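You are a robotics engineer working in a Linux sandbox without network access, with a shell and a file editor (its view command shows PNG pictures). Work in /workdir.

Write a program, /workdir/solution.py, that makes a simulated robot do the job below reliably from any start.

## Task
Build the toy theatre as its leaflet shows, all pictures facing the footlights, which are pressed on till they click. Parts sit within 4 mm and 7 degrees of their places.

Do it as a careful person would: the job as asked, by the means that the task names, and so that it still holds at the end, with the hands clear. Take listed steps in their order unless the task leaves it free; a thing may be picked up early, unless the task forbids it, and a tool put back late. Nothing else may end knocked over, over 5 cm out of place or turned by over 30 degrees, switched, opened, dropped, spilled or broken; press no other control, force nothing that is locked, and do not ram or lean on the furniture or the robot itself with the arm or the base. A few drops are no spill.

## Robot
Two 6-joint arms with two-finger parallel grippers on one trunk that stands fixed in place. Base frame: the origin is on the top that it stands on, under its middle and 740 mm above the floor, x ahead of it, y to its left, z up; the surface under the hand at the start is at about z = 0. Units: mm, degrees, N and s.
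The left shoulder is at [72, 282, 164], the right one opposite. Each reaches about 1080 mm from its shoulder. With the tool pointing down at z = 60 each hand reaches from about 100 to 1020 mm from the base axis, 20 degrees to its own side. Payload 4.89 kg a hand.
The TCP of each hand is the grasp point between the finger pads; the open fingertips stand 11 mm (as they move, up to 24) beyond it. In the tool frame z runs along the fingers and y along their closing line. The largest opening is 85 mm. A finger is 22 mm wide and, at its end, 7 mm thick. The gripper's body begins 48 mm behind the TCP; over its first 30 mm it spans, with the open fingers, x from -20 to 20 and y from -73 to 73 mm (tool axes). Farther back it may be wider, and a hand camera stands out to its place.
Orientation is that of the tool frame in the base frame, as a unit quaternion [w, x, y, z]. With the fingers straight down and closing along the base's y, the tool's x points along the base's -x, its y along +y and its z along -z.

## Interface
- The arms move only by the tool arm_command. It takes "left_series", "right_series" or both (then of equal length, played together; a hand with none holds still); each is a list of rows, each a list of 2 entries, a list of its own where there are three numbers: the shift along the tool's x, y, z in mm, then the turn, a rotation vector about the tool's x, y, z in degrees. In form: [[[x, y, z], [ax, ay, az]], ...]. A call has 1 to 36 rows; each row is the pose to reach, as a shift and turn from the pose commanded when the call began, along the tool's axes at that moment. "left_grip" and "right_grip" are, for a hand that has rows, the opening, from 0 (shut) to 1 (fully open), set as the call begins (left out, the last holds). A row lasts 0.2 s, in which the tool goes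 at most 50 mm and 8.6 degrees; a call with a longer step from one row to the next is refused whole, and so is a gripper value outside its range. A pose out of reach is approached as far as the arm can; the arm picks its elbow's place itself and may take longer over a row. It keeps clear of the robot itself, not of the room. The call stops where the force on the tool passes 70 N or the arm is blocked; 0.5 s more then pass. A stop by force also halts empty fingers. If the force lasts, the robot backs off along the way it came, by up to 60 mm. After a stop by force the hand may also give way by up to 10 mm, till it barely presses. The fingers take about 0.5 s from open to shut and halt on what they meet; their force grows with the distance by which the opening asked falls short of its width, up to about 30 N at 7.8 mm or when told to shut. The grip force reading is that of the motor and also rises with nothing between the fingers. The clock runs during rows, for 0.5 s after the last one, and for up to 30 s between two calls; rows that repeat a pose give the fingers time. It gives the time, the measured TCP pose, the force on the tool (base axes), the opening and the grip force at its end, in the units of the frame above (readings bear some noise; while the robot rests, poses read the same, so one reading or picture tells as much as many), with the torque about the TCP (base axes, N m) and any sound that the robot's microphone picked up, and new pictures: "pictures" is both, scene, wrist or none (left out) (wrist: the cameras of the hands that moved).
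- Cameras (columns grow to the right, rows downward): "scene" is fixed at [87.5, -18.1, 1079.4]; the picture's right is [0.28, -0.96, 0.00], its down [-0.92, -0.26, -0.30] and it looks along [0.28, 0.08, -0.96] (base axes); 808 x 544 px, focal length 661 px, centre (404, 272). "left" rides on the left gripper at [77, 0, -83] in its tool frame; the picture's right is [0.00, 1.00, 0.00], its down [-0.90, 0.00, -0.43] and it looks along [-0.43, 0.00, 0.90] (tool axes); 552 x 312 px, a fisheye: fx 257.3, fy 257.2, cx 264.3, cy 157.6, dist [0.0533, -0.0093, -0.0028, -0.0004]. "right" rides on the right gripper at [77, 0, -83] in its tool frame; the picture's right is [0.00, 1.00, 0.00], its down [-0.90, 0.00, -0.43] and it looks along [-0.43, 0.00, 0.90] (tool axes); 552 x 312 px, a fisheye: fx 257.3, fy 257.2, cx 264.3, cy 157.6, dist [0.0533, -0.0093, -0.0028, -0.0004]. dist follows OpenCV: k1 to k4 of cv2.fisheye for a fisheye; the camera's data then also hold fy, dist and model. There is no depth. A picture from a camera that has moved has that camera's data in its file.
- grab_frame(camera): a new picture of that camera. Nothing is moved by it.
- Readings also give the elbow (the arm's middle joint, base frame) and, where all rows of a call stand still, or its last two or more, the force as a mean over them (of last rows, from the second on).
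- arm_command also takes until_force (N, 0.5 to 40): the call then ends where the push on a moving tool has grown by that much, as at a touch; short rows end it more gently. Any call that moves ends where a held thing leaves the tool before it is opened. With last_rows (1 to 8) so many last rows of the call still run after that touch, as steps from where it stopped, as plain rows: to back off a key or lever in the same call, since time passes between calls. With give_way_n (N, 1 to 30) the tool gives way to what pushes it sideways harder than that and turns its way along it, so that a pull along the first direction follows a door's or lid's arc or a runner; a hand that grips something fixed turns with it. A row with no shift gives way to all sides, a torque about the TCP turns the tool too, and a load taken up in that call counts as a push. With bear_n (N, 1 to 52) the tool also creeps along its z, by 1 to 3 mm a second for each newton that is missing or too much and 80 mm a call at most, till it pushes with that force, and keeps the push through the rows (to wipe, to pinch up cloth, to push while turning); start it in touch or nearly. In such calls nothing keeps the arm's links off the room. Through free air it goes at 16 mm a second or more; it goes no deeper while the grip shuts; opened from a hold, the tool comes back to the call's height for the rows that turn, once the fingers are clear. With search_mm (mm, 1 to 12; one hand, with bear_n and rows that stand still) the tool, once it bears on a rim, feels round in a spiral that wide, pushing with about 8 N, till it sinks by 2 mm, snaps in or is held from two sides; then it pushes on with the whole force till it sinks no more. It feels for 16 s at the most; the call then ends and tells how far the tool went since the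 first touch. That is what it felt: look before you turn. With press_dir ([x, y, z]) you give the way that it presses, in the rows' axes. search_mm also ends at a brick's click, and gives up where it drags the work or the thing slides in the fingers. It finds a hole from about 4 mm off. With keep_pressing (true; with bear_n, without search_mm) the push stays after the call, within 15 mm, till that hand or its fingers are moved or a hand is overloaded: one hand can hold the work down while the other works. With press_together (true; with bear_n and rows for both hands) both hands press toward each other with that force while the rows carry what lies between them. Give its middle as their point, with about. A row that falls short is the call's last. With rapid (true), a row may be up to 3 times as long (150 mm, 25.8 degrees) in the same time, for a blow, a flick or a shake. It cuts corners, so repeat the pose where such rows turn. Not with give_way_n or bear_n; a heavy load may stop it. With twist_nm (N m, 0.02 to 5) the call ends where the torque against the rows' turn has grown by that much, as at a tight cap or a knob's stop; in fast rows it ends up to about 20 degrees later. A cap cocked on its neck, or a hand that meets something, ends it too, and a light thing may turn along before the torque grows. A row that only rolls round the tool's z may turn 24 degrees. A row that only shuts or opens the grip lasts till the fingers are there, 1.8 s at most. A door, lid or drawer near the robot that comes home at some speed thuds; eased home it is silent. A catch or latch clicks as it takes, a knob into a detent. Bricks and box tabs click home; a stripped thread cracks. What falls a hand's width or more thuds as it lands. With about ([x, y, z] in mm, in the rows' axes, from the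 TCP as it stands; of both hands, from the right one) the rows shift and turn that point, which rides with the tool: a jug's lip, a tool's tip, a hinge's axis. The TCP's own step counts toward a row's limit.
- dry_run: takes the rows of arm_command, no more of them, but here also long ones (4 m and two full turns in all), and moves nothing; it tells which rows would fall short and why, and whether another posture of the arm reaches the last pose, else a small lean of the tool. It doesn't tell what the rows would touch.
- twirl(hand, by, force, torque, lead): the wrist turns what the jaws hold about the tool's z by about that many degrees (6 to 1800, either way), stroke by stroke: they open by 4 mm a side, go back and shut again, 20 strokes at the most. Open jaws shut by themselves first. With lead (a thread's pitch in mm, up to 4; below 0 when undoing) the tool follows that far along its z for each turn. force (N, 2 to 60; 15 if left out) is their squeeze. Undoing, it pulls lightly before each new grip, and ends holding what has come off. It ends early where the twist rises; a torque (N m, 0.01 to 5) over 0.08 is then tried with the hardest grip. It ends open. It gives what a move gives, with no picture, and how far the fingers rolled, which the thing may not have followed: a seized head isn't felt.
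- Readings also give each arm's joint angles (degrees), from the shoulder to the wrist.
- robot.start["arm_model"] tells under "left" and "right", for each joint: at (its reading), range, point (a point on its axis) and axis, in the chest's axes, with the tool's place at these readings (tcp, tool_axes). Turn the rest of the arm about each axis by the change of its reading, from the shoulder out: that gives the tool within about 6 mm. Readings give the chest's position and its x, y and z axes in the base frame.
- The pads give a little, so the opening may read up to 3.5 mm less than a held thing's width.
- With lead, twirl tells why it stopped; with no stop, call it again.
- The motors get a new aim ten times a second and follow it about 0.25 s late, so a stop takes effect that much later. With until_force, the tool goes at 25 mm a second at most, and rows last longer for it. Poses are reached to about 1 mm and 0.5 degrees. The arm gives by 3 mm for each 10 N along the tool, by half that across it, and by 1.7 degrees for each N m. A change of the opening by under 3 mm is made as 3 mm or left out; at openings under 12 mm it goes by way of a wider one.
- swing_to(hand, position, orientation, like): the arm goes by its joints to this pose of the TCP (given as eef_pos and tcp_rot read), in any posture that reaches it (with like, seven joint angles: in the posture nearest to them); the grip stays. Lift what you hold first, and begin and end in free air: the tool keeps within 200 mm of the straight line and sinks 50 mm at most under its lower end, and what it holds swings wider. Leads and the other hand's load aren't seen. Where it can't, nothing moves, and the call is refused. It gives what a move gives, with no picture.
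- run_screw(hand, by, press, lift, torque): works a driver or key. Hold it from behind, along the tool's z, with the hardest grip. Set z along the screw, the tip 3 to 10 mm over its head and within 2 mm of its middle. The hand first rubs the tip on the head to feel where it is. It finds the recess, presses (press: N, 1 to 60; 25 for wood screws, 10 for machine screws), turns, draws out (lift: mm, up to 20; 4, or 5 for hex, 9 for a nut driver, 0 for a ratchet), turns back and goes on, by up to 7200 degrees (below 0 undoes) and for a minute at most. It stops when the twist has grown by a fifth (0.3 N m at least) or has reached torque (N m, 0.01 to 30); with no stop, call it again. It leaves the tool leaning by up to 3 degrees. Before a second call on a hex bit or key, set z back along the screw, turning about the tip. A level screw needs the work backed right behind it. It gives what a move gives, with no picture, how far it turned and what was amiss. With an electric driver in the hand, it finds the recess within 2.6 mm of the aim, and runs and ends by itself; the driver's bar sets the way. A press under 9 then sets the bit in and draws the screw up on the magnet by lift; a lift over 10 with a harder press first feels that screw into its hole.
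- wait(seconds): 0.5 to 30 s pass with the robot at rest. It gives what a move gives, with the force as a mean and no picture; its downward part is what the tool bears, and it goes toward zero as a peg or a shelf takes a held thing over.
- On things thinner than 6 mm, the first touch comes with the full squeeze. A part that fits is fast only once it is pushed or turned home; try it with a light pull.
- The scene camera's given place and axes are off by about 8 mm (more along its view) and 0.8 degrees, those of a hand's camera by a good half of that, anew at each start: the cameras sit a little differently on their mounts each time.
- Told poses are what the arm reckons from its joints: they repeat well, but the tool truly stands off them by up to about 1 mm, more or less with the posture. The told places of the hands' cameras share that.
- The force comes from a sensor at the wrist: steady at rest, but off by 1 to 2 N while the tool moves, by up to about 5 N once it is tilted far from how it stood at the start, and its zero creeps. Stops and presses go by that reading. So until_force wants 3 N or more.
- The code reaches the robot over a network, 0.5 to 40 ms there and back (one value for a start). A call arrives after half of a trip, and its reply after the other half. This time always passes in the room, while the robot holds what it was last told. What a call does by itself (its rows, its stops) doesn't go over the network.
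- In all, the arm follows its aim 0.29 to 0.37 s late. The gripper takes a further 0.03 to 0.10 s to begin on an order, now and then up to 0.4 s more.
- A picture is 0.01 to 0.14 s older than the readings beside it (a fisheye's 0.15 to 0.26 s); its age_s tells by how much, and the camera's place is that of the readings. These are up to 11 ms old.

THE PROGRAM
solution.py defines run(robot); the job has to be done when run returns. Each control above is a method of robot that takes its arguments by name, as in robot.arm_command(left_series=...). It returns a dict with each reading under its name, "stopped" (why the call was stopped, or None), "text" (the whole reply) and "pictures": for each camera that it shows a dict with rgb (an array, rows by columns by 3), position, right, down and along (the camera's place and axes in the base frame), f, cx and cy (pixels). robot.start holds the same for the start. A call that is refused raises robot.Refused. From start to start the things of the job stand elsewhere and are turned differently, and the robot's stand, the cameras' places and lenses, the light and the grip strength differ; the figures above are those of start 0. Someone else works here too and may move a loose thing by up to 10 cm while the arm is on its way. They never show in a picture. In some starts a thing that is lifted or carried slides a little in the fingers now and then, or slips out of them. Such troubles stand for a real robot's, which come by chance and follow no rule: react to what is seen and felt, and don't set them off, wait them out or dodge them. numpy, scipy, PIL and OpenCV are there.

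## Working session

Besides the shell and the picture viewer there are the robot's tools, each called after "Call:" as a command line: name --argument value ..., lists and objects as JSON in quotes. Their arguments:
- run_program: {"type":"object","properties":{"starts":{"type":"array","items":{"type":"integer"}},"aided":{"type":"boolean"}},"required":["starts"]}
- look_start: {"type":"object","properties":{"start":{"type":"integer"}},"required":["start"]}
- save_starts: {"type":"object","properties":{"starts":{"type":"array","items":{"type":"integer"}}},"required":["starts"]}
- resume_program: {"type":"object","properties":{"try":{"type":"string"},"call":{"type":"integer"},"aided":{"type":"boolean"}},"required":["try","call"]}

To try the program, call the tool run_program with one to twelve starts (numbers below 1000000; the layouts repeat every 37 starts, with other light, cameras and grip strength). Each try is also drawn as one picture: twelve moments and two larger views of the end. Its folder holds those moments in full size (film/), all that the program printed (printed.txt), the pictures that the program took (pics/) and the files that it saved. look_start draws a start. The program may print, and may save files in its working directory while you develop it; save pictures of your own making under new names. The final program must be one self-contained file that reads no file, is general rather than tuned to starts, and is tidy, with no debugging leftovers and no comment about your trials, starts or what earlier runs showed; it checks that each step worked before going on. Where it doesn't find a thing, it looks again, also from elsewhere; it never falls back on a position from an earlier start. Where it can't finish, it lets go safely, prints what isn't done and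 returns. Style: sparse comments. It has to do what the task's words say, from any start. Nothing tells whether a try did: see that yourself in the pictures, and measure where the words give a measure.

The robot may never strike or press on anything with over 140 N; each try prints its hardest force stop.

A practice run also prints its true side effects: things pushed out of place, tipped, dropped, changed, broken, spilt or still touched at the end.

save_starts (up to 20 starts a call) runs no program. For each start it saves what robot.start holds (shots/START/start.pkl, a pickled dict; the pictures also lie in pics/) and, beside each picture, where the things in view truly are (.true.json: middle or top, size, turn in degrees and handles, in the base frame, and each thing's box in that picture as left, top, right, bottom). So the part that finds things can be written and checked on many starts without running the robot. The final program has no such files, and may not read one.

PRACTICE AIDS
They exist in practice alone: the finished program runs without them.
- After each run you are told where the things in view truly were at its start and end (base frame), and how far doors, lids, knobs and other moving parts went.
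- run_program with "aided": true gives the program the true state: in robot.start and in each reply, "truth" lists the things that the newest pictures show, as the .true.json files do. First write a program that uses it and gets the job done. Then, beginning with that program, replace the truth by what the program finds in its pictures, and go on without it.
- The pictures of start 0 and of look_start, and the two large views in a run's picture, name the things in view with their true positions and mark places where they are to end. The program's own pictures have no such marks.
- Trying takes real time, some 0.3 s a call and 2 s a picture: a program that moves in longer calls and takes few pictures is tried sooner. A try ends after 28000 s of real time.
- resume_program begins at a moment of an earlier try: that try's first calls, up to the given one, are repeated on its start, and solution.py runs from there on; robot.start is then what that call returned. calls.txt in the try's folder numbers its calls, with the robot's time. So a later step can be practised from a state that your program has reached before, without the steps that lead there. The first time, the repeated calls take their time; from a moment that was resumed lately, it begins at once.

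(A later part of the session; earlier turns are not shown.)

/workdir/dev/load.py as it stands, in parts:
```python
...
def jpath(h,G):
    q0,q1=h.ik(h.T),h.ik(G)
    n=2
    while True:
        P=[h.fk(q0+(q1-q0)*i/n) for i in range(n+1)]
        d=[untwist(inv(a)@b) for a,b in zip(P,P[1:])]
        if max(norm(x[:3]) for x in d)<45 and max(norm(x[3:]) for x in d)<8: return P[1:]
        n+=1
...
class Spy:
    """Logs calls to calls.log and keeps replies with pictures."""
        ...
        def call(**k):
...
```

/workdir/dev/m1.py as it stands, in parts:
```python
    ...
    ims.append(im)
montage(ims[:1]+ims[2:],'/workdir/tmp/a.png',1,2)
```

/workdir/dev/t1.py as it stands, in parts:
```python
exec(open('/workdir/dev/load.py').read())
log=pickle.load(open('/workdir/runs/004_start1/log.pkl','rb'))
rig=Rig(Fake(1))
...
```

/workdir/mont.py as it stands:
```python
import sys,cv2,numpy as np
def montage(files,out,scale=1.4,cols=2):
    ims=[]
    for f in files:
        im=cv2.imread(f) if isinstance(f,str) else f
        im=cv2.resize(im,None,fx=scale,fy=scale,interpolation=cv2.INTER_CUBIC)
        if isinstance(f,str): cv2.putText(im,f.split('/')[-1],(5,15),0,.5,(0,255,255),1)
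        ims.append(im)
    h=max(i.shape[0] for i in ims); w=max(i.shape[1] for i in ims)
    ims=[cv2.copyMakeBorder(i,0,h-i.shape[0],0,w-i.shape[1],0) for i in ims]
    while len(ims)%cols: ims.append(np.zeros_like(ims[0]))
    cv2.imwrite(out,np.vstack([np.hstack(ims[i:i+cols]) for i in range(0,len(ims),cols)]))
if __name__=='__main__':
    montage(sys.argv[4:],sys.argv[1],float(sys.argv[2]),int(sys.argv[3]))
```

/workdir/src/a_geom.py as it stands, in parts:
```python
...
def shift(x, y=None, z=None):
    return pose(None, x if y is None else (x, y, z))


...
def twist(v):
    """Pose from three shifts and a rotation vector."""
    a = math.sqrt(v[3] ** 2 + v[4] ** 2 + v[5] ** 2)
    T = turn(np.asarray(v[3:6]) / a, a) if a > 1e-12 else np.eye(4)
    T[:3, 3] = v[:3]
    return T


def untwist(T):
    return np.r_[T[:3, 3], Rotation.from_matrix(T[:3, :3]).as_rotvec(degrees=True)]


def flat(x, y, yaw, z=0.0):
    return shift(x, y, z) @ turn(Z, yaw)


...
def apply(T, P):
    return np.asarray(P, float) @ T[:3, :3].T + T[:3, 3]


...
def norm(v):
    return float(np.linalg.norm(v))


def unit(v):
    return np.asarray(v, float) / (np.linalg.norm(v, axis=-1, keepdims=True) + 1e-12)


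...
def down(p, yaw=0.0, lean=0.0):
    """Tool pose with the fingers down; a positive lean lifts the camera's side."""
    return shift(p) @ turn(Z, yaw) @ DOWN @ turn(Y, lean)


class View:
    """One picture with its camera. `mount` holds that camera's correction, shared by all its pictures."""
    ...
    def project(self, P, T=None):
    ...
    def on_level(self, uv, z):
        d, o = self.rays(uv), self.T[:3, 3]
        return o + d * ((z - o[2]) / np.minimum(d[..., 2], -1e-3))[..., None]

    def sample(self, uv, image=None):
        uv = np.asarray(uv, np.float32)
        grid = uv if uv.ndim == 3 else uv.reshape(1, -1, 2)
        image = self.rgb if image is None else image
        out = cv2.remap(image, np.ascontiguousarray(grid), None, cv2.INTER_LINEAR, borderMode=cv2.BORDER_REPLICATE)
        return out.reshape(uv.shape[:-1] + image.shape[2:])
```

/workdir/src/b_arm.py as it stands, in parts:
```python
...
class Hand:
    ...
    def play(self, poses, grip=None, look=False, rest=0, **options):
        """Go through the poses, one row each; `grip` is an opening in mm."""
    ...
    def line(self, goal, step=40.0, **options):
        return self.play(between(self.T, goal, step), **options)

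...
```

```bash
cd /workdir
grep -n "\[43[01]\.[0-9], 27[89]" runs/006_start16/calls.log | cut -c1-230 | head -8
cat > src/c_fit.py <<'E'


# ---------------------------------------------------------------- boxes and edges

def box(lo, hi, T=None):
    """A box as its middle's pose and its half sizes."""
    lo, hi = np.array(lo, float), np.array(hi, float)
    middle = shift((lo + hi) / 2)
    return (middle if T is None else T @ middle), np.abs(hi - lo) / 2


def moved(T, boxes):
    return [(T @ B, half) for B, half in boxes]


def hidden(origin, P, boxes, grow=0.0):
    """Which points have one of the boxes between them and the origin."""
    out = np.zeros(len(P), bool)
    for B, half in boxes:
        o = (origin - B[:3, 3]) @ B[:3, :3]
        d = (P - origin) @ B[:3, :3]
        d[np.abs(d) < 1e-9] = 1e-9
        a, b = (-half - grow - o) / d, (half + grow - o) / d
        near, far = np.minimum(a, b).max(1), np.maximum(a, b).min(1)
        out |= (near < far) & (near > 0) & (near < 1)
    return out


def distance(P, boxes):
    """Signed distance of each point from the nearest box."""
    out = np.full(len(P), 1e4)
    for B, half in boxes:
        d = np.abs((P - B[:3, 3]) @ B[:3, :3]) - half
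        out = np.minimum(out, np.linalg.norm(np.maximum(d, 0), axis=1) + np.minimum(d.max(1), 0))
    return out


def tip_z(width):
    """How far the fingertips stand beyond the TCP."""
    return math.sqrt(57.5 ** 2 - (width / 2 - 5.7) ** 2) - 33.0


def gripper_boxes(width, camera=True):
    t, w = tip_z(width), width / 2
    out = [box((-38, -38, -142), (38, 38, -78)), box((-20, -62, -90), (20, 62, -55))]
    for s in (1, -1):
        out += [box((-11, s * w, t - 38), (11, s * (w + 7.5), t)),
                box((-9, s * w, t - 38), (9, s * (w + 12), t - 8)),
                box((-20, s * (w + 1), t - 62), (20, s * (w + 15), t - 38)),
                box((-14, s * (w + 1), t - 62), (14, s * (w + 32), t - 42)),
                box((-20, s * 4, -70), (20, s * (w + 28), t - 56))]
    if camera:
        out.append(box((30, -24, -122), (104, 24, -68)))
    return out


def edges(corners, spacing=2.5, closed=True, margin=1.2, sign=0):
    """Rows of point, tangent and sign along a polygon; sign 1 says that the right-hand side is the darker."""
    corners = np.asarray(corners, float)
    rows = []
    for a, b in zip(corners, np.roll(corners, -1, 0) if closed else corners[1:]):
        length = norm(b - a)
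        if length > 2 * margin:
            n = max(1, round((length - 2 * margin) / spacing))
            s = margin + (np.arange(n) + 0.5) * (length - 2 * margin) / n
            rows += [np.r_[a + k * (b - a) / length, (b - a) / length, sign] for k in s]
    return np.array(rows)


def rectangle(x, y, dx, dy, z):
    return [(x - dx, y - dy, z), (x + dx, y - dy, z), (x + dx, y + dy, z), (x - dx, y + dy, z)]


def in_picture(view, uv, border=3):
    return ((uv[:, 0] > border) & (uv[:, 0] < view.w - 1 - border) & (uv[:, 1] > border) & (uv[:, 1] < view.h - 1 - border)
            & (np.linalg.norm((uv - view.c) / view.f, axis=1) < 1.0))


def seen(view, P, blockers=(), grow=1.5):
    """Which points the picture shows."""
    ok = in_picture(view, view.project(P))
    origin = view.T[:3, 3]
    if view.tool is not None:
        ok &= ~hidden(origin, P, moved(view.tool, gripper_boxes(view.width, False)), 2.5)
    return ok & ~hidden(origin, P, blockers, grow)


def trace(view, camera, T, rows, reach):
    """The picture's edge nearest to each model edge: its pixel, its normal and its strength."""
    P = apply(T, rows[:, :3])
    uv = view.project(P, camera)
    along = unit(view.project(P + 0.5 * rows[:, 3:6] @ T[:3, :3].T, camera) - uv)
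    normal = np.column_stack([-along[:, 1], along[:, 0]])
    s = np.arange(-reach - 1.5, reach + 1.51, 0.5)
    grid = uv[:, None] + s[None, :, None] * normal[:, None]
    profile = sum(view.sample(grid + k * along[:, None]) for k in (-1.0, 0.0, 1.0)) / 3
    change = profile[:, 3:] - profile[:, :-3]
    s = (s[3:] + s[:-3]) / 2
    level = profile.mean((1, 2))[:, None] + 25
    signed = -change.mean(2) * rows[:, 6:7] * math.sqrt(3)
    power = np.where(rows[:, 6:7] == 0, np.linalg.norm(change, axis=2), signed) / level
    mid = power[:, 1:-1]
    peak = (mid >= power[:, :-2]) & (mid >= power[:, 2:]) & (mid > 0)
    score = np.where(peak, np.minimum(mid, 0.6) * np.exp(-0.5 * (s[1:-1] / (0.7 * reach)) ** 2), -1)
    k, i = score.argmax(1) + 1, np.arange(len(uv))
    a, b, c = power[i, k - 1], power[i, k], power[i, k + 1]
    offset = s[k] + 0.5 * np.clip(0.5 * (a - c) / np.minimum(a - 2 * b + c, -1e-9), -1, 1)
    return uv + offset[:, None] * normal, normal, np.where(score.max(1) > 0, b, 0.0)


def fit_edges(scene, sigma, reaches=(8, 4, 2.5, 2), x=None):
    """Fit the parameters of scene(x) -> [(view, camera pose, thing's pose, edge rows)].

    Returns them with the share of edge points that the pictures confirm."""
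    sigma = np.asarray(sigma, float)
    x = np.zeros(len(sigma)) if x is None else np.array(x, float)
    share = 0.0
    for reach in reaches:
        found = [trace(*item, reach) if len(item[3]) else None for item in scene(x)]
        if all(f is None for f in found):
            break
        strength = np.concatenate([f[2] for f in found if f is not None])
        weight = np.clip((strength - 0.04) / 0.15, 0, 1)

        def misses(x):
            return np.concatenate([((view.project(apply(T, rows[:, :3]), camera) - f[0]) * f[1]).sum(1)
                                   for (view, camera, T, rows), f in zip(scene(x), found) if f is not None])

        for _ in range(3):
            r = misses(x)
            J = np.column_stack([(misses(x + d) - r) / 0.01 for d in 0.01 * np.eye(len(x))])
            w = weight / (1 + (r / (0.2 * reach)) ** 2) ** 1.5 / 0.6 ** 2
            x = x - np.linalg.solve(J.T @ (J * w[:, None]) + np.diag(sigma ** -2), J.T @ (w * r) + x / sigma ** 2)
        share = float(np.mean((np.abs(misses(x)) < 1.0) & (strength > 0.07)))
    return x, share
E
cat >> dev/load.py <<'E'
def draw(view,items,scale=2):
    im=cv2.resize(np.ascontiguousarray(view.rgb[...,::-1]).astype(np.uint8),None,fx=scale,fy=scale,interpolation=cv2.INTER_CUBIC)
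    for uv,col in items:
        for p in np.asarray(uv).reshape(-1,2):
            if np.all(np.abs(p)<5000): cv2.circle(im,tuple(int(a) for a in ((p+.5)*scale-.5)*8),6,col,-1,cv2.LINE_AA,3)
    return im
E
cat > dev/m2.py <<'E'
exec(open('/workdir/dev/load.py').read())
import time
d=pickle.load(open('/workdir/runs/005_start1/data.pkl','rb'))
rects=[(-52,0,1.8,50.3),(14,0,1.8,50.3),(58,0,1.8,50.3),(80,0,1.8,50.3),(-30,38,1.8,11.3),(-30,-27,1.8,11.3),(-8,-65,1.8,11.3),(36,5,1.8,11.3),(36,60,1.8,11.3),(-78,98,6.3,6.3),(-78,-98,6.3,6.3),(0,0,98,112)]
def model(rs,z):
    return [edges(rectangle(*r,z),sign=0 if r[2]>50 else -1,spacing=3) for r in rs]
for hand,idx in (('left',range(6)),('right',range(6,12))):
    mount=np.zeros(6); views=[View(d[i]['pic'],mount,d[i]['T'],d[i]['w']) for i in idx]
    S0=flat(314,40,3)
    M=model(rects,18); E=np.vstack(M); ids=np.concatenate([[k]*len(m) for k,m in enumerate(M)])
    vis=[seen(v,apply(S0,E[:,:3])) for v in views]
    def scene(x):
        S=S0@flat(*x[6:9],x[9])
        return [(v,v.told@twist(x[:6]),S,E[k]) for v,k in zip(views,vis)]
    t=time.time()
    x,sh=fit_edges(scene,[5,5,5,.7,.7,.7,5,5,2,3],(14,10,7,4,2.5,2,2))
    print(hand,x.round(2),sh,time.time()-t)
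    mount[:]=x[:6]; S=S0@flat(*x[6:9],x[9])
    off=[[] for _ in rects]
    for v,k in zip(views,vis):
        y,sh=fit_edges(lambda y:[(v,v.T@twist(y),S,E[k])],[1,1,1,.2,.2,.2],(2.5,2))
        C=v.T@twist(y); c0=v.on_level(v.project(S[:3,3]+18*Z,C),S[2,3]+18)-S[:3,3]
        print('  ',y.round(2),round(sh,2),c0.round(2))
        uv,n,st=trace(v,C,S,E[k],2.5)
        v.told=C@inv(twist(mount)); Q=apply(inv(S),v.on_level(uv,S[2,3]+18))
        for q,e,i,s in zip(Q,E[k],ids[k],st):
            if s>.1: off[i].append((int(round(math.degrees(math.atan2(e[4],e[3]))/90))%4,q[0],q[1]))
    for r,o in zip(rects,off):
        o=np.array(o); m=lambda side,c: np.median(o[o[:,0]==side,c]) if (o[:,0]==side).any() else np.nan
        y0,x1,y1,x0=m(0,2),m(1,1),m(2,2),m(3,1)
        print(r,np.round([(x0+x1)/2,(y0+y1)/2,x1-x0,y1-y0],2))
E
python3 dev/m2.py
```

```text
143:143 t290.1 arm_ {'left_series': '14r [19.4, -20.5, 60.3, -0.3, -0.1, 89.9]', 'left_grip': 0.29411764705882354, 'pictures': 'wrist'} -> [431.2, 278.9, 240.2] w25.2 F[-0.3, 0.5, 0.0] M[-0.06, -0.03, 0.0] 
145:145 t292.7 arm_ {'left_series': '2r [-0.0, -0.7, 0.6, 0.2, -0.2, -0.0]'} -> [431.5, 279.0, 89.0] w25.2 F[-0.3, 0.4, -0.3] M[-0.05, -0.03, 0.01] 
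147:147 t294.9 arm_ {'left_series': '2r [0.1, -0.6, -0.0, 0.1, 0.2, -0.0]'} -> [431.7, 279.1, 89.1] w25.2 F[-0.2, 0.3, -0.1] M[-0.03, -0.02, 0.01] 
148:148 t296.6 arm_ {'left_series': '4r [0.0, 0.0, 0.0, 0.0, 0.0, 0.0]', 'left_grip': 0.0} -> [431.4, 279.1, 89.1] w2.8 F[-2.1, 0.4, 0.2] M[-0.03, 0.14, 0.01] 
150:150 t300.4 arm_ {'left_series': '4r [0.5, -0.8, -125.8, 0.1, -0.2, -0.0]'} -> [431.3, 279.3, 239.6] w2.8 F[-0.4, 0.3, -1.1] M[-0.04, -0.03, -0.01] 
155:155 t315.2 arm_ {'left_series': '4r [-0.1, -0.0, 130.1, -0.2, 0.1, -0.2]'} -> [431.9, 278.4, 110.3] w2.8 F[-0.9, 1.2, 1.9] M[-0.02, 0.06, 0.04] 
161:161 t323.1 arm_ {'left_series': '4r [0.0, -0.4, -141.3, -0.2, -0.0, -0.0]'} -> [431.9, 279.4, 239.9] w34.8 F[-0.5, 0.4, -0.9] M[-0.06, -0.05, -0.02] 
left [ 5.35 -0.9  -3.5  -0.1  -0.41  0.49  0.95 -0.12  0.17  1.92] 0.9860159817351598 0.19723200798034668
   [-0.11  0.22 -0.15  0.05  0.04  0.04] 0.99 [-1.0e-02 -8.0e-02  1.8e+01]
   [-0.25  0.52  0.13  0.19  0.02  0.04] 0.98 [ 0.08  0.2  18.  ]
   [ 0.34  0.79 -0.    0.18 -0.07 -0.03] 0.99 [-0.1   0.22 18.  ]
   [-0.04  0.01 -0.    0.02  0.   -0.05] 0.99 [-0.03  0.06 18.  ]
   [ 0.24 -0.03  0.15 -0.02 -0.07 -0.01] 0.99 [8.0e-02 1.0e-02 1.8e+01]
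   [ 0.1   0.32 -0.56  0.09  0.01 -0.03] 0.98 [-0.08 -0.11 18.  ]
(-52, 0, 1.8, 50.3) [-5.2040e+01  5.0000e-02  3.5800e+00  1.0105e+02]
(14, 0, 1.8, 50.3) [1.3980e+01 9.0000e-02 3.4300e+00 1.0098e+02]
(58, 0, 1.8, 50.3) [5.8040e+01 1.0000e-02 3.5900e+00 1.0094e+02]
(80, 0, 1.8, 50.3) [ 8.006e+01 -8.000e-02  3.640e+00  1.014e+02]
(-30, 38, 1.8, 11.3) [-29.99  39.93   3.32  22.9 ]
(-30, -27, 1.8, 11.3) [-30.02 -26.03   3.46  22.81]
(-8, -65, 1.8, 11.3) [ -8.06 -64.1    3.53  22.95]
(36, 5, 1.8, 11.3) [36.    5.    3.52 23.14]
(36, 60, 1.8, 11.3) [36.01 59.96  3.54 23.04]
(-78, 98, 6.3, 6.3) [-77.96  98.03  12.5   12.54]
(-78, -98, 6.3, 6.3) [-78.06 -98.    12.41  12.51]
(0, 0, 98, 112) [-2.0000e-02 -0.0000e+00  1.9594e+02  2.2391e+02]
right [ 4.84  3.51 -2.54  0.43 -0.38 -0.02  0.57 -0.18  0.29  1.  ] 0.9869020501138952 0.1848280429840088
   [-0.14 -0.4  -0.11 -0.04  0.04 -0.  ] 0.99 [ 0.23 -0.05 18.  ]
   [-0.07  0.12  0.13  0.02 -0.01  0.03] 0.99 [-0.04  0.11 18.  ]
   [-0.04 -0.3   0.07 -0.07 -0.   -0.07] 0.99 [-0.04  0.05 18.  ]
   [ 0.09  0.19  0.06  0.02 -0.01  0.03] 0.99 [-0.05  0.14 18.  ]
   [-0.14  0.04 -0.01 -0.04  0.   -0.04] 0.99 [ 0.06 -0.24 18.  ]
   [-0.46  0.05 -0.62  0.01  0.1   0.11] 0.98 [-0.05  0.02 18.  ]
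(-52, 0, 1.8, 50.3) [-5.2030e+01 -5.0000e-02  3.6700e+00  1.0107e+02]
(14, 0, 1.8, 50.3) [1.398e+01 1.000e-02 3.520e+00 1.009e+02]
(58, 0, 1.8, 50.3) [ 5.8040e+01 -5.0000e-02  3.7000e+00  1.0116e+02]
(80, 0, 1.8, 50.3) [ 8.0060e+01 -4.0000e-02  3.6100e+00  1.0093e+02]
(-30, 38, 1.8, 11.3) [-29.98  40.03   3.43  22.99]
(-30, -27, 1.8, 11.3) [-30.01 -25.95   3.57  22.95]
(-8, -65, 1.8, 11.3) [ -8.05 -64.2    3.57  22.9 ]
(36, 5, 1.8, 11.3) [36.06  5.02  3.59 23.21]
(36, 60, 1.8, 11.3) [35.97 60.11  3.56 22.8 ]
(-78, 98, 6.3, 6.3) [-78.08  98.03  12.61  12.69]
(-78, -98, 6.3, 6.3) [-78.02 -98.    12.48  12.58]
(0, 0, 98, 112) [-2.0000e-02 -0.0000e+00  1.9589e+02  2.2399e+02]
```

```bash
cd /workdir
cat > dev/m3.py <<'E'
exec(open('/workdir/dev/load.py').read())
d=pickle.load(open('/workdir/runs/006_start1/data.pkl','rb'))
M={'left':np.array([5.35,-0.9,-3.5,-0.1,-0.41,0.49]),'right':np.array([4.84,3.51,-2.54,0.43,-0.38,-0.02])}
H={'waves':36,'houses':64,'hills':90,'sky':118,'sailing':70,'whale':56,'lighthouse':98,'fir':100,'clock':102,'pillar':136,'theatre':42}
ims={}
for x in d:
    if not x['tag'].startswith('front'): continue
    n=x['tag'].split(' ',1)[1]; k=n.split()[0]
    v=View(x['pic'],M[x['hand']],x['T'],x['w'])
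    t=min([t for t in x['truth'] if t['name']==n],key=lambda t:norm(t['centre']-x['To'][:3,3]))
    s=np.sign(v.T[1,3]-x['To'][1,3]); th={'pillar':9,'theatre':2}.get(k,1.5)
    W=t['size'][0]/2+6; r=.25
    us=np.arange(-W,W,r); zs=np.arange(H[k]+4,-5,-r); z0=t['centre'][2]-H[k]/2
    G=np.stack(np.broadcast_arrays(x['To'][0,3]-s*us[None,:],x['To'][1,3]+s*th,z0+zs[:,None]),-1)
    im=v.sample(v.project(G))[...,::-1].astype(np.uint8).copy()
    for z in range(0,H[k]+1,10):
        y=int((H[k]+4-z)/r); cv2.line(im,(0,y),(10,y),(0,0,255)); cv2.putText(im,str(z),(10,y+4),0,.35,(0,0,255))
    for u in range(-110,111,10):
        xx=int((u+W)/r); cv2.line(im,(xx,im.shape[0]-8),(xx,im.shape[0]),(0,0,255)); 
        if u%20==0: cv2.putText(im,str(u),(xx-6,im.shape[0]-10),0,.35,(0,0,255))
    ims[k]=im; print(k,s,im.shape)
def row(ks):
    h=max(ims[k].shape[0] for k in ks); r=np.hstack([cv2.copyMakeBorder(ims[k],h-ims[k].shape[0],4,0,4,0) for k in ks]); return cv2.copyMakeBorder(r,0,0,0,1460-r.shape[1],0)
cv2.imwrite('/workdir/tmp/a.png',np.vstack([row(['hills','sky']),row(['waves','houses']),row(['sailing','whale','lighthouse','fir','clock','pillar']),row(['theatre'])]))
E
python3 dev/m3.py >/dev/null
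```

```text
(no output)
```

View /workdir/tmp/a.png

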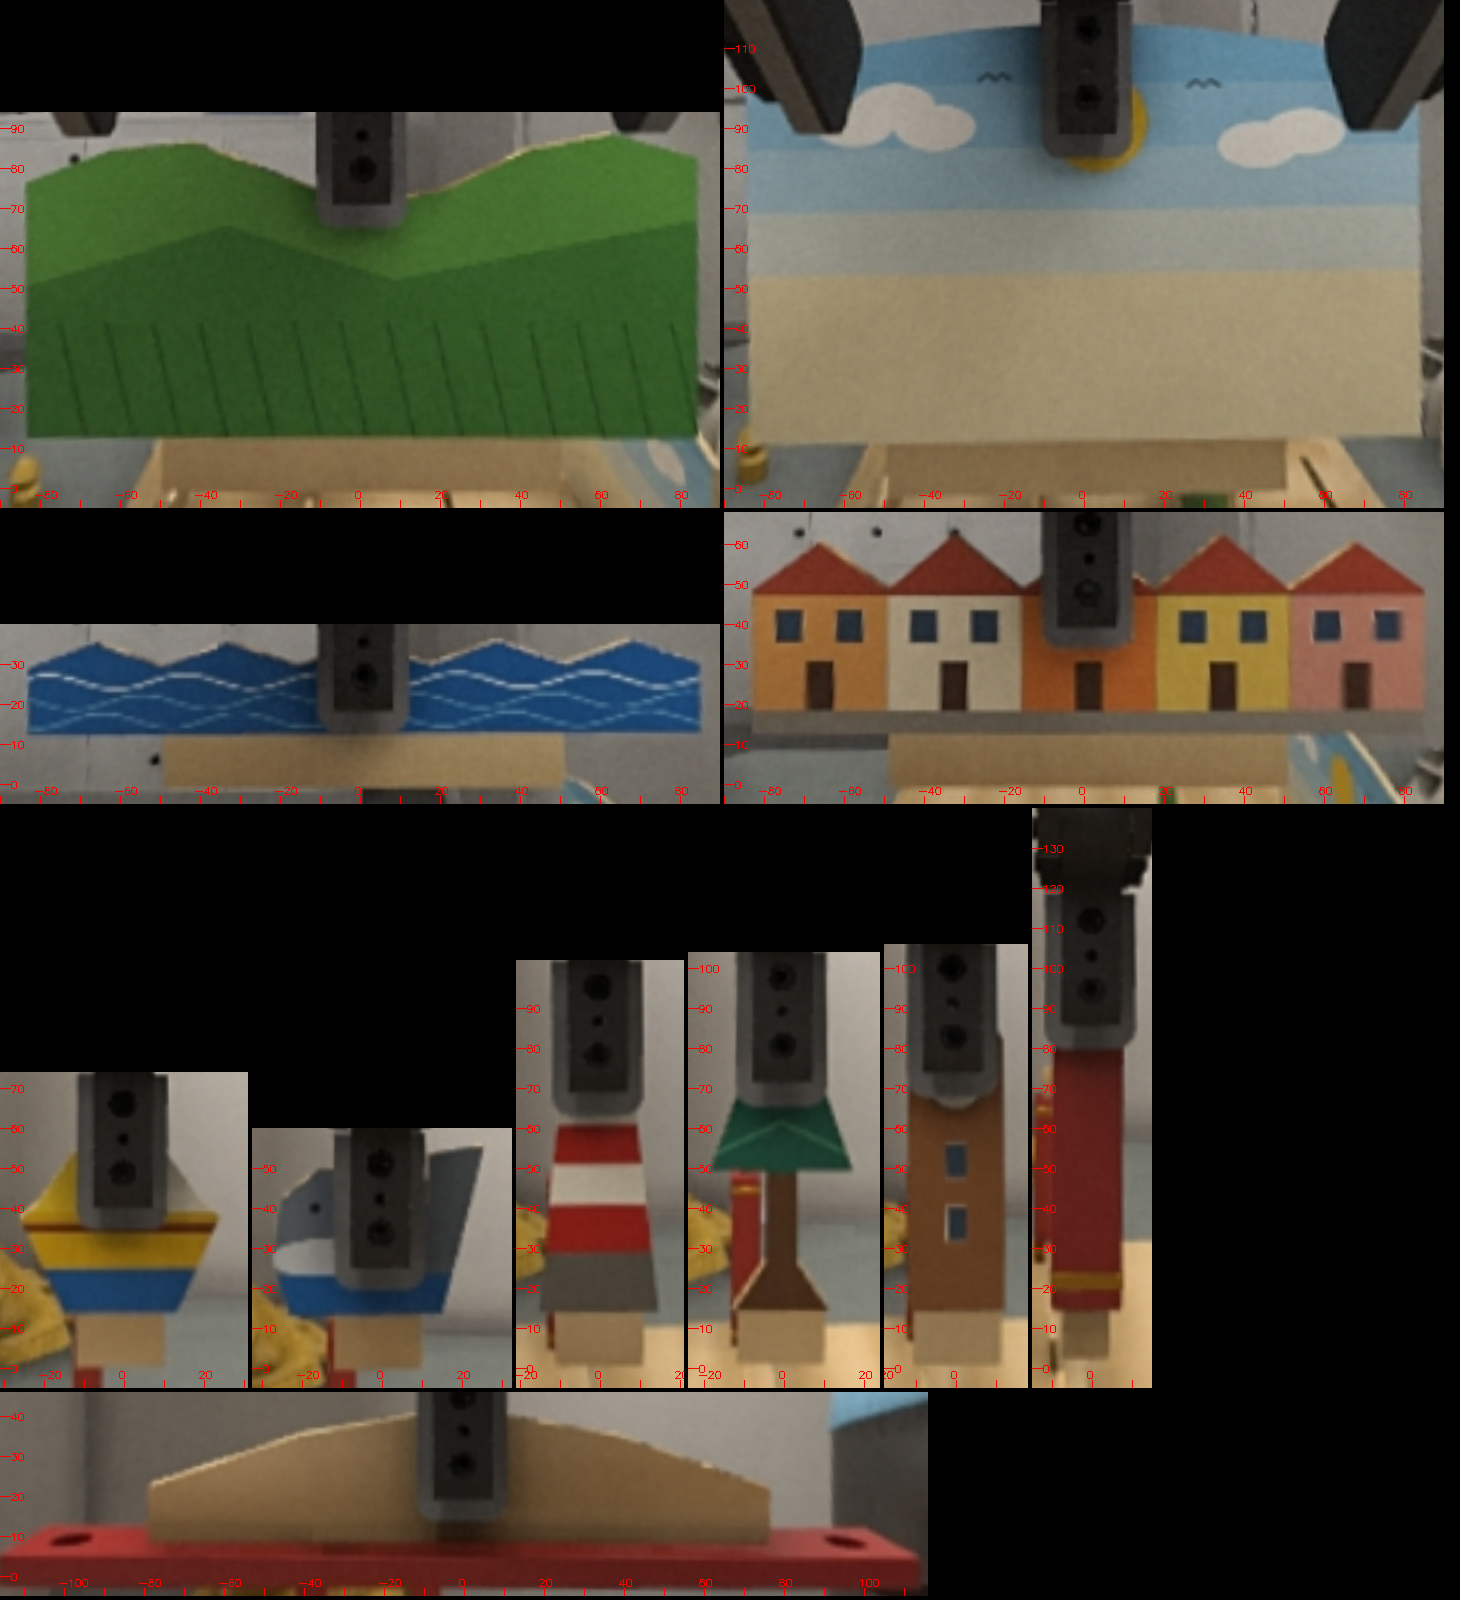

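```bash
cd /workdir; cat > solution.py <<'E'
exec(open('/workdir/dev/load.py').read())
def run(robot):
    robot=Spy(robot)
    rig=Rig(robot); L,R=rig.left,rig.right; out=open('out.txt','w')
    def P(*a): print(*a,file=out,flush=True)
    R.play(jpath(R,down((450,-300,300))))
    G=down((300,40,120),-90)
    L.play(jpath(L,down((300,40,200),-90)),grip=0)
    def e(): return untwist(inv(G)@L.T).round(2).tolist()
    def raw(v,n=1): rig.call('arm_command',left_series=[[list(v[:3]),list(v[3:])]]*n)
    L.line(G); P('arrive',e())
    for i in range(3): raw([0]*6); P('hold',e())
    rig.call('wait',seconds=2); P('wait',e())
    for i in range(5): raw([0,.3,0,0,0,0]); P('y+.3',e())
    for i in range(5): raw([0,-.3,0,0,0,0],3); P('y-.3',e())
    for i in range(3): raw([.3,0,0,0,0,0],3); P('x+.3',e())
    for i in range(3): raw([-.3,0,0,0,0,0],3); P('x-.3',e())
    for i in range(3): raw([0,0,0,0,0,.2],3); P('rz+.2',e())
    for i in range(3): raw([0,0,0,0,0,-.2],3); P('rz-.2',e())
    for i in range(4): raw([0,0,3,0,0,0],1); P('z+3',e())
    for i in range(2): raw([0,0,-6,0,0,0],1); P('z-6',e())
    for i in range(3):
        rig.call('arm_command',left_series=[[[0,0,2*k],[0,0,0]] for k in (1,2,3)],until_force=3); P('z+6 uf',e())
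    # touch the stage and the table
    for p in ((330,-30,52),(240,40,52),(170,40,32)):
        L.line(down((*p[:2],90),-90)); L.line(down(p,-90),rest=2); f0=L.force
        s=L.line(down((p[0],p[1],p[2]-14),-90),step=1,until_force=3); P('touch',L.T[:3,3],L.force-f0,s)
        rig.call('wait',seconds=.5); P('   ',L.T[:3,3],L.force-f0)
        raw([0,0,1,0,0,0],3); P('   ',L.T[:3,3],L.force-f0)
        raw([0,0,1,0,0,0],3); P('   ',L.T[:3,3],L.force-f0)
        L.line(down((*p[:2],90),-90))
E
```

```text
(no output)
```

Call:
run_program --starts '[1]'

```text
start 1: the program ran to its end; ended at 76 s after 59 calls; force stops 0; side effects: none; picture: runs/007_start1/film.png
truly, at the start (base frame, mm): theatre stage middle [314.0, 40.0, 14.0], turned -87.0 degrees; waves panel middle [291.0, 279.0, 27.0], turned -90.0 degrees; sailing boat figure middle [390.0, -295.0, 44.0], turned -87.0 degrees; whale figure middle [385.0, -195.0, 37.0], turned -87.0 degrees; lighthouse figure middle [457.0, -231.0, 58.0], turned -87.0 degrees; houses panel middle [361.0, 279.0, 41.0], turned -90.0 degrees; fir tree figure middle [460.0, -301.0, 59.0], turned -87.0 degrees; clock tower figure middle [453.0, -161.0, 60.0], turned -87.0 degrees; hills panel middle [431.0, 279.0, 54.0], turned -90.0 degrees; sky panel middle [503.0, 279.0, 68.0], turned -90.0 degrees; pillar middle [395.0, -389.0, 77.0], turned -87.0 degrees; finial middle [196.0, 348.0, 16.0], turned -18.0 degrees; pillar middle [465.0, -386.0, 77.0], turned -87.0 degrees; finial middle [262.0, 462.0, 25.0], turned -48.0 degrees; theatre header middle [252.0, -135.0, 30.0], turned 13.0 degrees; footlight middle [441.0, 510.0, 8.0], turned 154.0 degrees
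truly, at the end (base frame, mm): theatre stage middle [314.0, 40.0, 14.0], turned -87.0 degrees; waves panel middle [291.0, 279.0, 27.0], turned -90.0 degrees; sailing boat figure middle [390.0, -295.0, 44.0], turned -87.0 degrees; whale figure middle [385.0, -195.0, 37.0], turned -87.0 degrees; lighthouse figure middle [457.0, -231.0, 58.0], turned -87.0 degrees; houses panel middle [361.0, 279.0, 41.0], turned -90.0 degrees; fir tree figure middle [460.0, -301.0, 59.0], turned -87.0 degrees; clock tower figure middle [453.0, -161.0, 60.0], turned -87.0 degrees; hills panel middle [431.0, 279.0, 54.0], turned -90.0 degrees; sky panel middle [503.0, 279.0, 68.0], turned -90.0 degrees; pillar middle [395.0, -389.0, 77.0], turned -87.0 degrees; finial middle [196.0, 348.0, 16.0], turned -18.0 degrees; pillar middle [465.0, -386.0, 77.0], turned -87.0 degrees; theatre header middle [252.0, -135.0, 30.0], turned 13.0 degrees; footlight middle [441.0, 510.0, 8.0], turned 154.0 degrees; figure board middle [364.0, -276.0, 11.0], turned -87.0 degrees
```

```bash
cd /workdir; cut -c1-120 runs/007_start1/out.txt
```

```text
arrive [0.3, -0.1, -0.5, 0.08, 0.08, -0.08]
hold [0.5, -0.1, 0.0, 0.16, 0.0, -0.08]
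hold [0.5, -0.1, 0.0, 0.16, 0.0, -0.08]
hold [0.5, -0.1, 0.0, 0.16, 0.0, -0.08]
wait [0.5, -0.1, 0.0, 0.16, 0.0, -0.08]
y+.3 [0.6, 0.7, 0.1, 0.16, 0.0, -0.08]
y+.3 [0.6, 0.7, 0.1, 0.16, 0.0, -0.08]
y+.3 [0.6, 0.7, 0.1, 0.16, 0.0, -0.08]
y+.3 [0.6, 0.7, 0.1, 0.16, 0.0, -0.08]
y+.3 [-0.1, 1.8, -0.1, 0.16, 0.0, -0.08]
y-.3 [-0.2, 1.8, -0.2, 0.16, 0.0, -0.08]
y-.3 [0.5, 1.0, 0.2, 0.16, 0.0, -0.08]
y-.3 [0.5, 1.0, 0.2, 0.16, 0.0, -0.08]
y-.3 [0.2, 0.1, 0.0, 0.16, 0.0, -0.08]
y-.3 [0.3, 0.1, 0.1, 0.16, 0.0, -0.08]
x+.3 [0.3, 0.1, 0.1, 0.16, 0.0, -0.08]
x+.3 [0.3, 0.1, 0.0, 0.16, 0.0, -0.08]
x+.3 [1.2, 0.0, 0.2, 0.16, 0.0, -0.08]
x-.3 [1.2, 0.0, 0.2, 0.16, 0.0, -0.08]
x-.3 [0.1, 0.2, 0.1, 0.16, 0.0, -0.08]
x-.3 [0.1, 0.2, 0.1, 0.16, 0.0, -0.08]
rz+.2 [0.1, 0.2, 0.1, 0.16, 0.0, -0.08]
rz+.2 [0.1, 0.2, 0.1, 0.08, -0.08, 0.4]
rz+.2 [0.1, 0.2, 0.1, 0.08, -0.08, 0.4]
rz-.2 [0.1, 0.2, 0.1, 0.08, -0.08, 0.4]
rz-.2 [0.1, 0.2, 0.1, 0.08, -0.08, 0.4]
rz-.2 [0.1, 0.2, 0.2, 0.16, 0.0, -0.08]
z+3 [0.3, -0.1, 3.2, 0.16, 0.0, -0.08]
z+3 [0.1, 0.1, 6.5, 0.16, 0.0, -0.08]
z+3 [0.1, 0.1, 8.8, 0.16, 0.0, -0.08]
z+3 [0.1, 0.2, 12.0, 0.16, 0.0, -0.08]
z-6 [0.1, -0.1, 5.9, 0.16, 0.0, -0.08]
z-6 [0.5, 0.1, -0.5, -0.0, 0.0, -0.08]
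z+6 uf [0.1, -0.1, 5.9, 0.16, 0.0, -0.08]
z+6 uf [0.1, 0.3, 11.6, 0.16, 0.0, -0.08]
z+6 uf [0.1, 0.0, 17.5, 0.16, 0.0, -0.08]
touch [330.7 -30.4  44.4] [-0.87 -0.09  1.27] stopped in row 11 (left hand): the force on the tool changed by as much as
    [330.7 -30.4  44.4] [-0.54  0.01  0.7 ]
    [330.6 -30.3  44.3] [-1.4   0.66  3.34]
    [330.6 -30.3  44.3] [-1.79  1.14  6.24]
touch [240.   39.5  44.3] [0.24 0.5  0.82] stopped in row 12 (left hand): the force on the tool changed by as much as wa
    [240.   39.5  44.3] [-0.15  0.59  1.46]
    [240.   39.4  44.2] [-0.26  1.53  3.23]
    [240.   39.4  44.2] [-0.88  2.3   6.14]
touch [170.5  39.8  24.3] [0.11 0.36 0.42] stopped in row 11 (left hand): the force on the tool changed by as much as wa
    [170.4  39.8  24.3] [0.13 0.39 0.36]
    [170.4  39.8  24.2] [-0.38  1.22  3.08]
    [170.4  39.8  24.2] [-0.85  1.91  6.02]
```

```bash
cd /workdir
python3 - <<'E'
exec(open('/workdir/dev/load.py').read())
seen_=set()
for r in ('005_start1','006_start1','006_start16','006_start21'):
    for x in pickle.load(open(f'/workdir/runs/{r}/data.pkl','rb')):
        for t in x['truth'] or []:
            if (r,t['name']) not in seen_ and not any(k in t['name'] for k in('panel','figure ','pillar','stage','header','finial','footl')) and not t['name'].endswith('figure') or ('board' in t['name'] and (r,t['name']) not in seen_):
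                seen_.add((r,t['name'])); print(r,t)
log=pickle.load(open('/workdir/runs/004_start1/log.pkl','rb'))
M={'left':np.array([5.35,-0.9,-3.5,-0.1,-0.41,0.49]),'right':np.array([4.84,3.51,-2.54,0.43,-0.38,-0.02])}
def rect(v,S,z,r=.5,W=190):
    xs=np.arange(W,-W,-r)
    G=np.stack(np.broadcast_arrays(xs[:,None],xs[None,:],z),-1)
    im=v.sample(v.project(apply(S,G)))[...,::-1].astype(np.uint8).copy()
    for t in range(-180,181,20):
        k=int((W-t)/r); cv2.putText(im,str(t),(0,k+4),0,.4,(0,0,255)); cv2.line(im,(30,k),(40,k),(0,0,255)); cv2.putText(im,str(t),(k-12,12),0,.35,(0,0,255)); cv2.line(im,(k,15),(k,25),(0,0,255))
    return im
a=View(log[10]['pictures']['left'],M['left']); b=View(log[11]['pictures']['right'],M['right'])
montage([rect(a,flat(396,335,0),9.),rect(b,flat(364,-276,3.2),9.)],'tmp/a.png',1,2)
E
```

```text
(no output)
```

View /workdir/tmp/a.png

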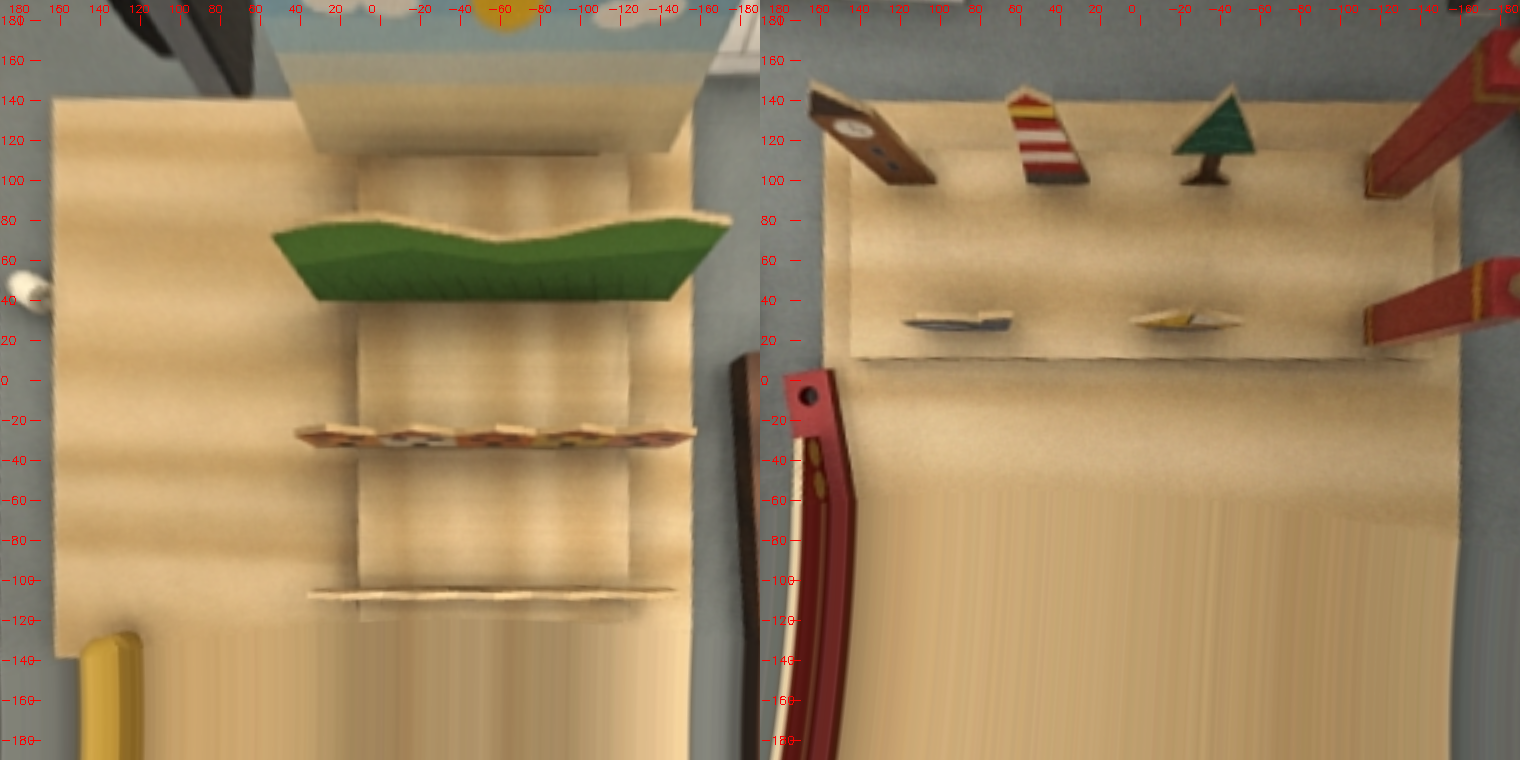

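```bash
cd /workdir
python3 - <<'E'
exec(open('/workdir/dev/load.py').read())
M={'left':np.array([5.35,-0.9,-3.5,-0.1,-0.41,0.49]),'right':np.array([4.84,3.51,-2.54,0.43,-0.38,-0.02])}
d=pickle.load(open('/workdir/runs/006_start1/data.pkl','rb')); d5=pickle.load(open('/workdir/runs/005_start1/data.pkl','rb'))
def V(x): return View(x['pic'],M[x['hand']],x['T'],x['w'])
def patch(v,c,W=22,r=.12,up=Z):
    c=np.array(c,float); a=unit(c-v.T[:3,3]); u=unit(np.cross(a,up)); w=np.cross(u,a)
    s=np.arange(-W,W,r); G=c+s[None,:,None]*u-s[:,None,None]*w
    im=cv2.remap(v.rgb,v.project(G).astype(np.float32),None,cv2.INTER_CUBIC)
    im=np.clip(im[...,::-1],0,255).astype(np.uint8).copy()
    for t in range(-20,21,5):
        k=int((t+W)/r); cv2.line(im,(k,0),(k,8),(0,0,255)); cv2.line(im,(0,k),(8,k),(0,0,255))
    cv2.putText(im,'el %.0f'%math.degrees(math.asin(-a[2])),(20,25),0,.5,(0,255,255))
    return im
g=lambda tag,dd=d:[x for x in dd if x['tag']==tag]
ims=[patch(V(g('side pillar')[0]),g('side pillar')[0]['To'][:3,3]+[0,0,20]),
 patch(V(g('held pillar')[0]),(465,-386,130)),patch(V(g('held pillar')[1]),(395,-389,130)),patch(V(g('over fir tree figure')[0]),(465,-386,130)),
 patch(V(d5[24]),(262,462,25)),patch(V(d5[25]),(262,462,25)),patch(V(d5[22]),(196,348,16)),patch(V(d5[21]),(196,348,16)),
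 patch(V(d5[23]),(441,510,8)),patch(V(d5[24]),(441,510,8)),patch(V(d5[25]),(441,510,8)),
 patch(V(g('over theatre header')[0]),(252-98*.974,-135-98*.225,19))]
montage(ims,'tmp/a.png',1,4)
E
```

```text
(no output)
```

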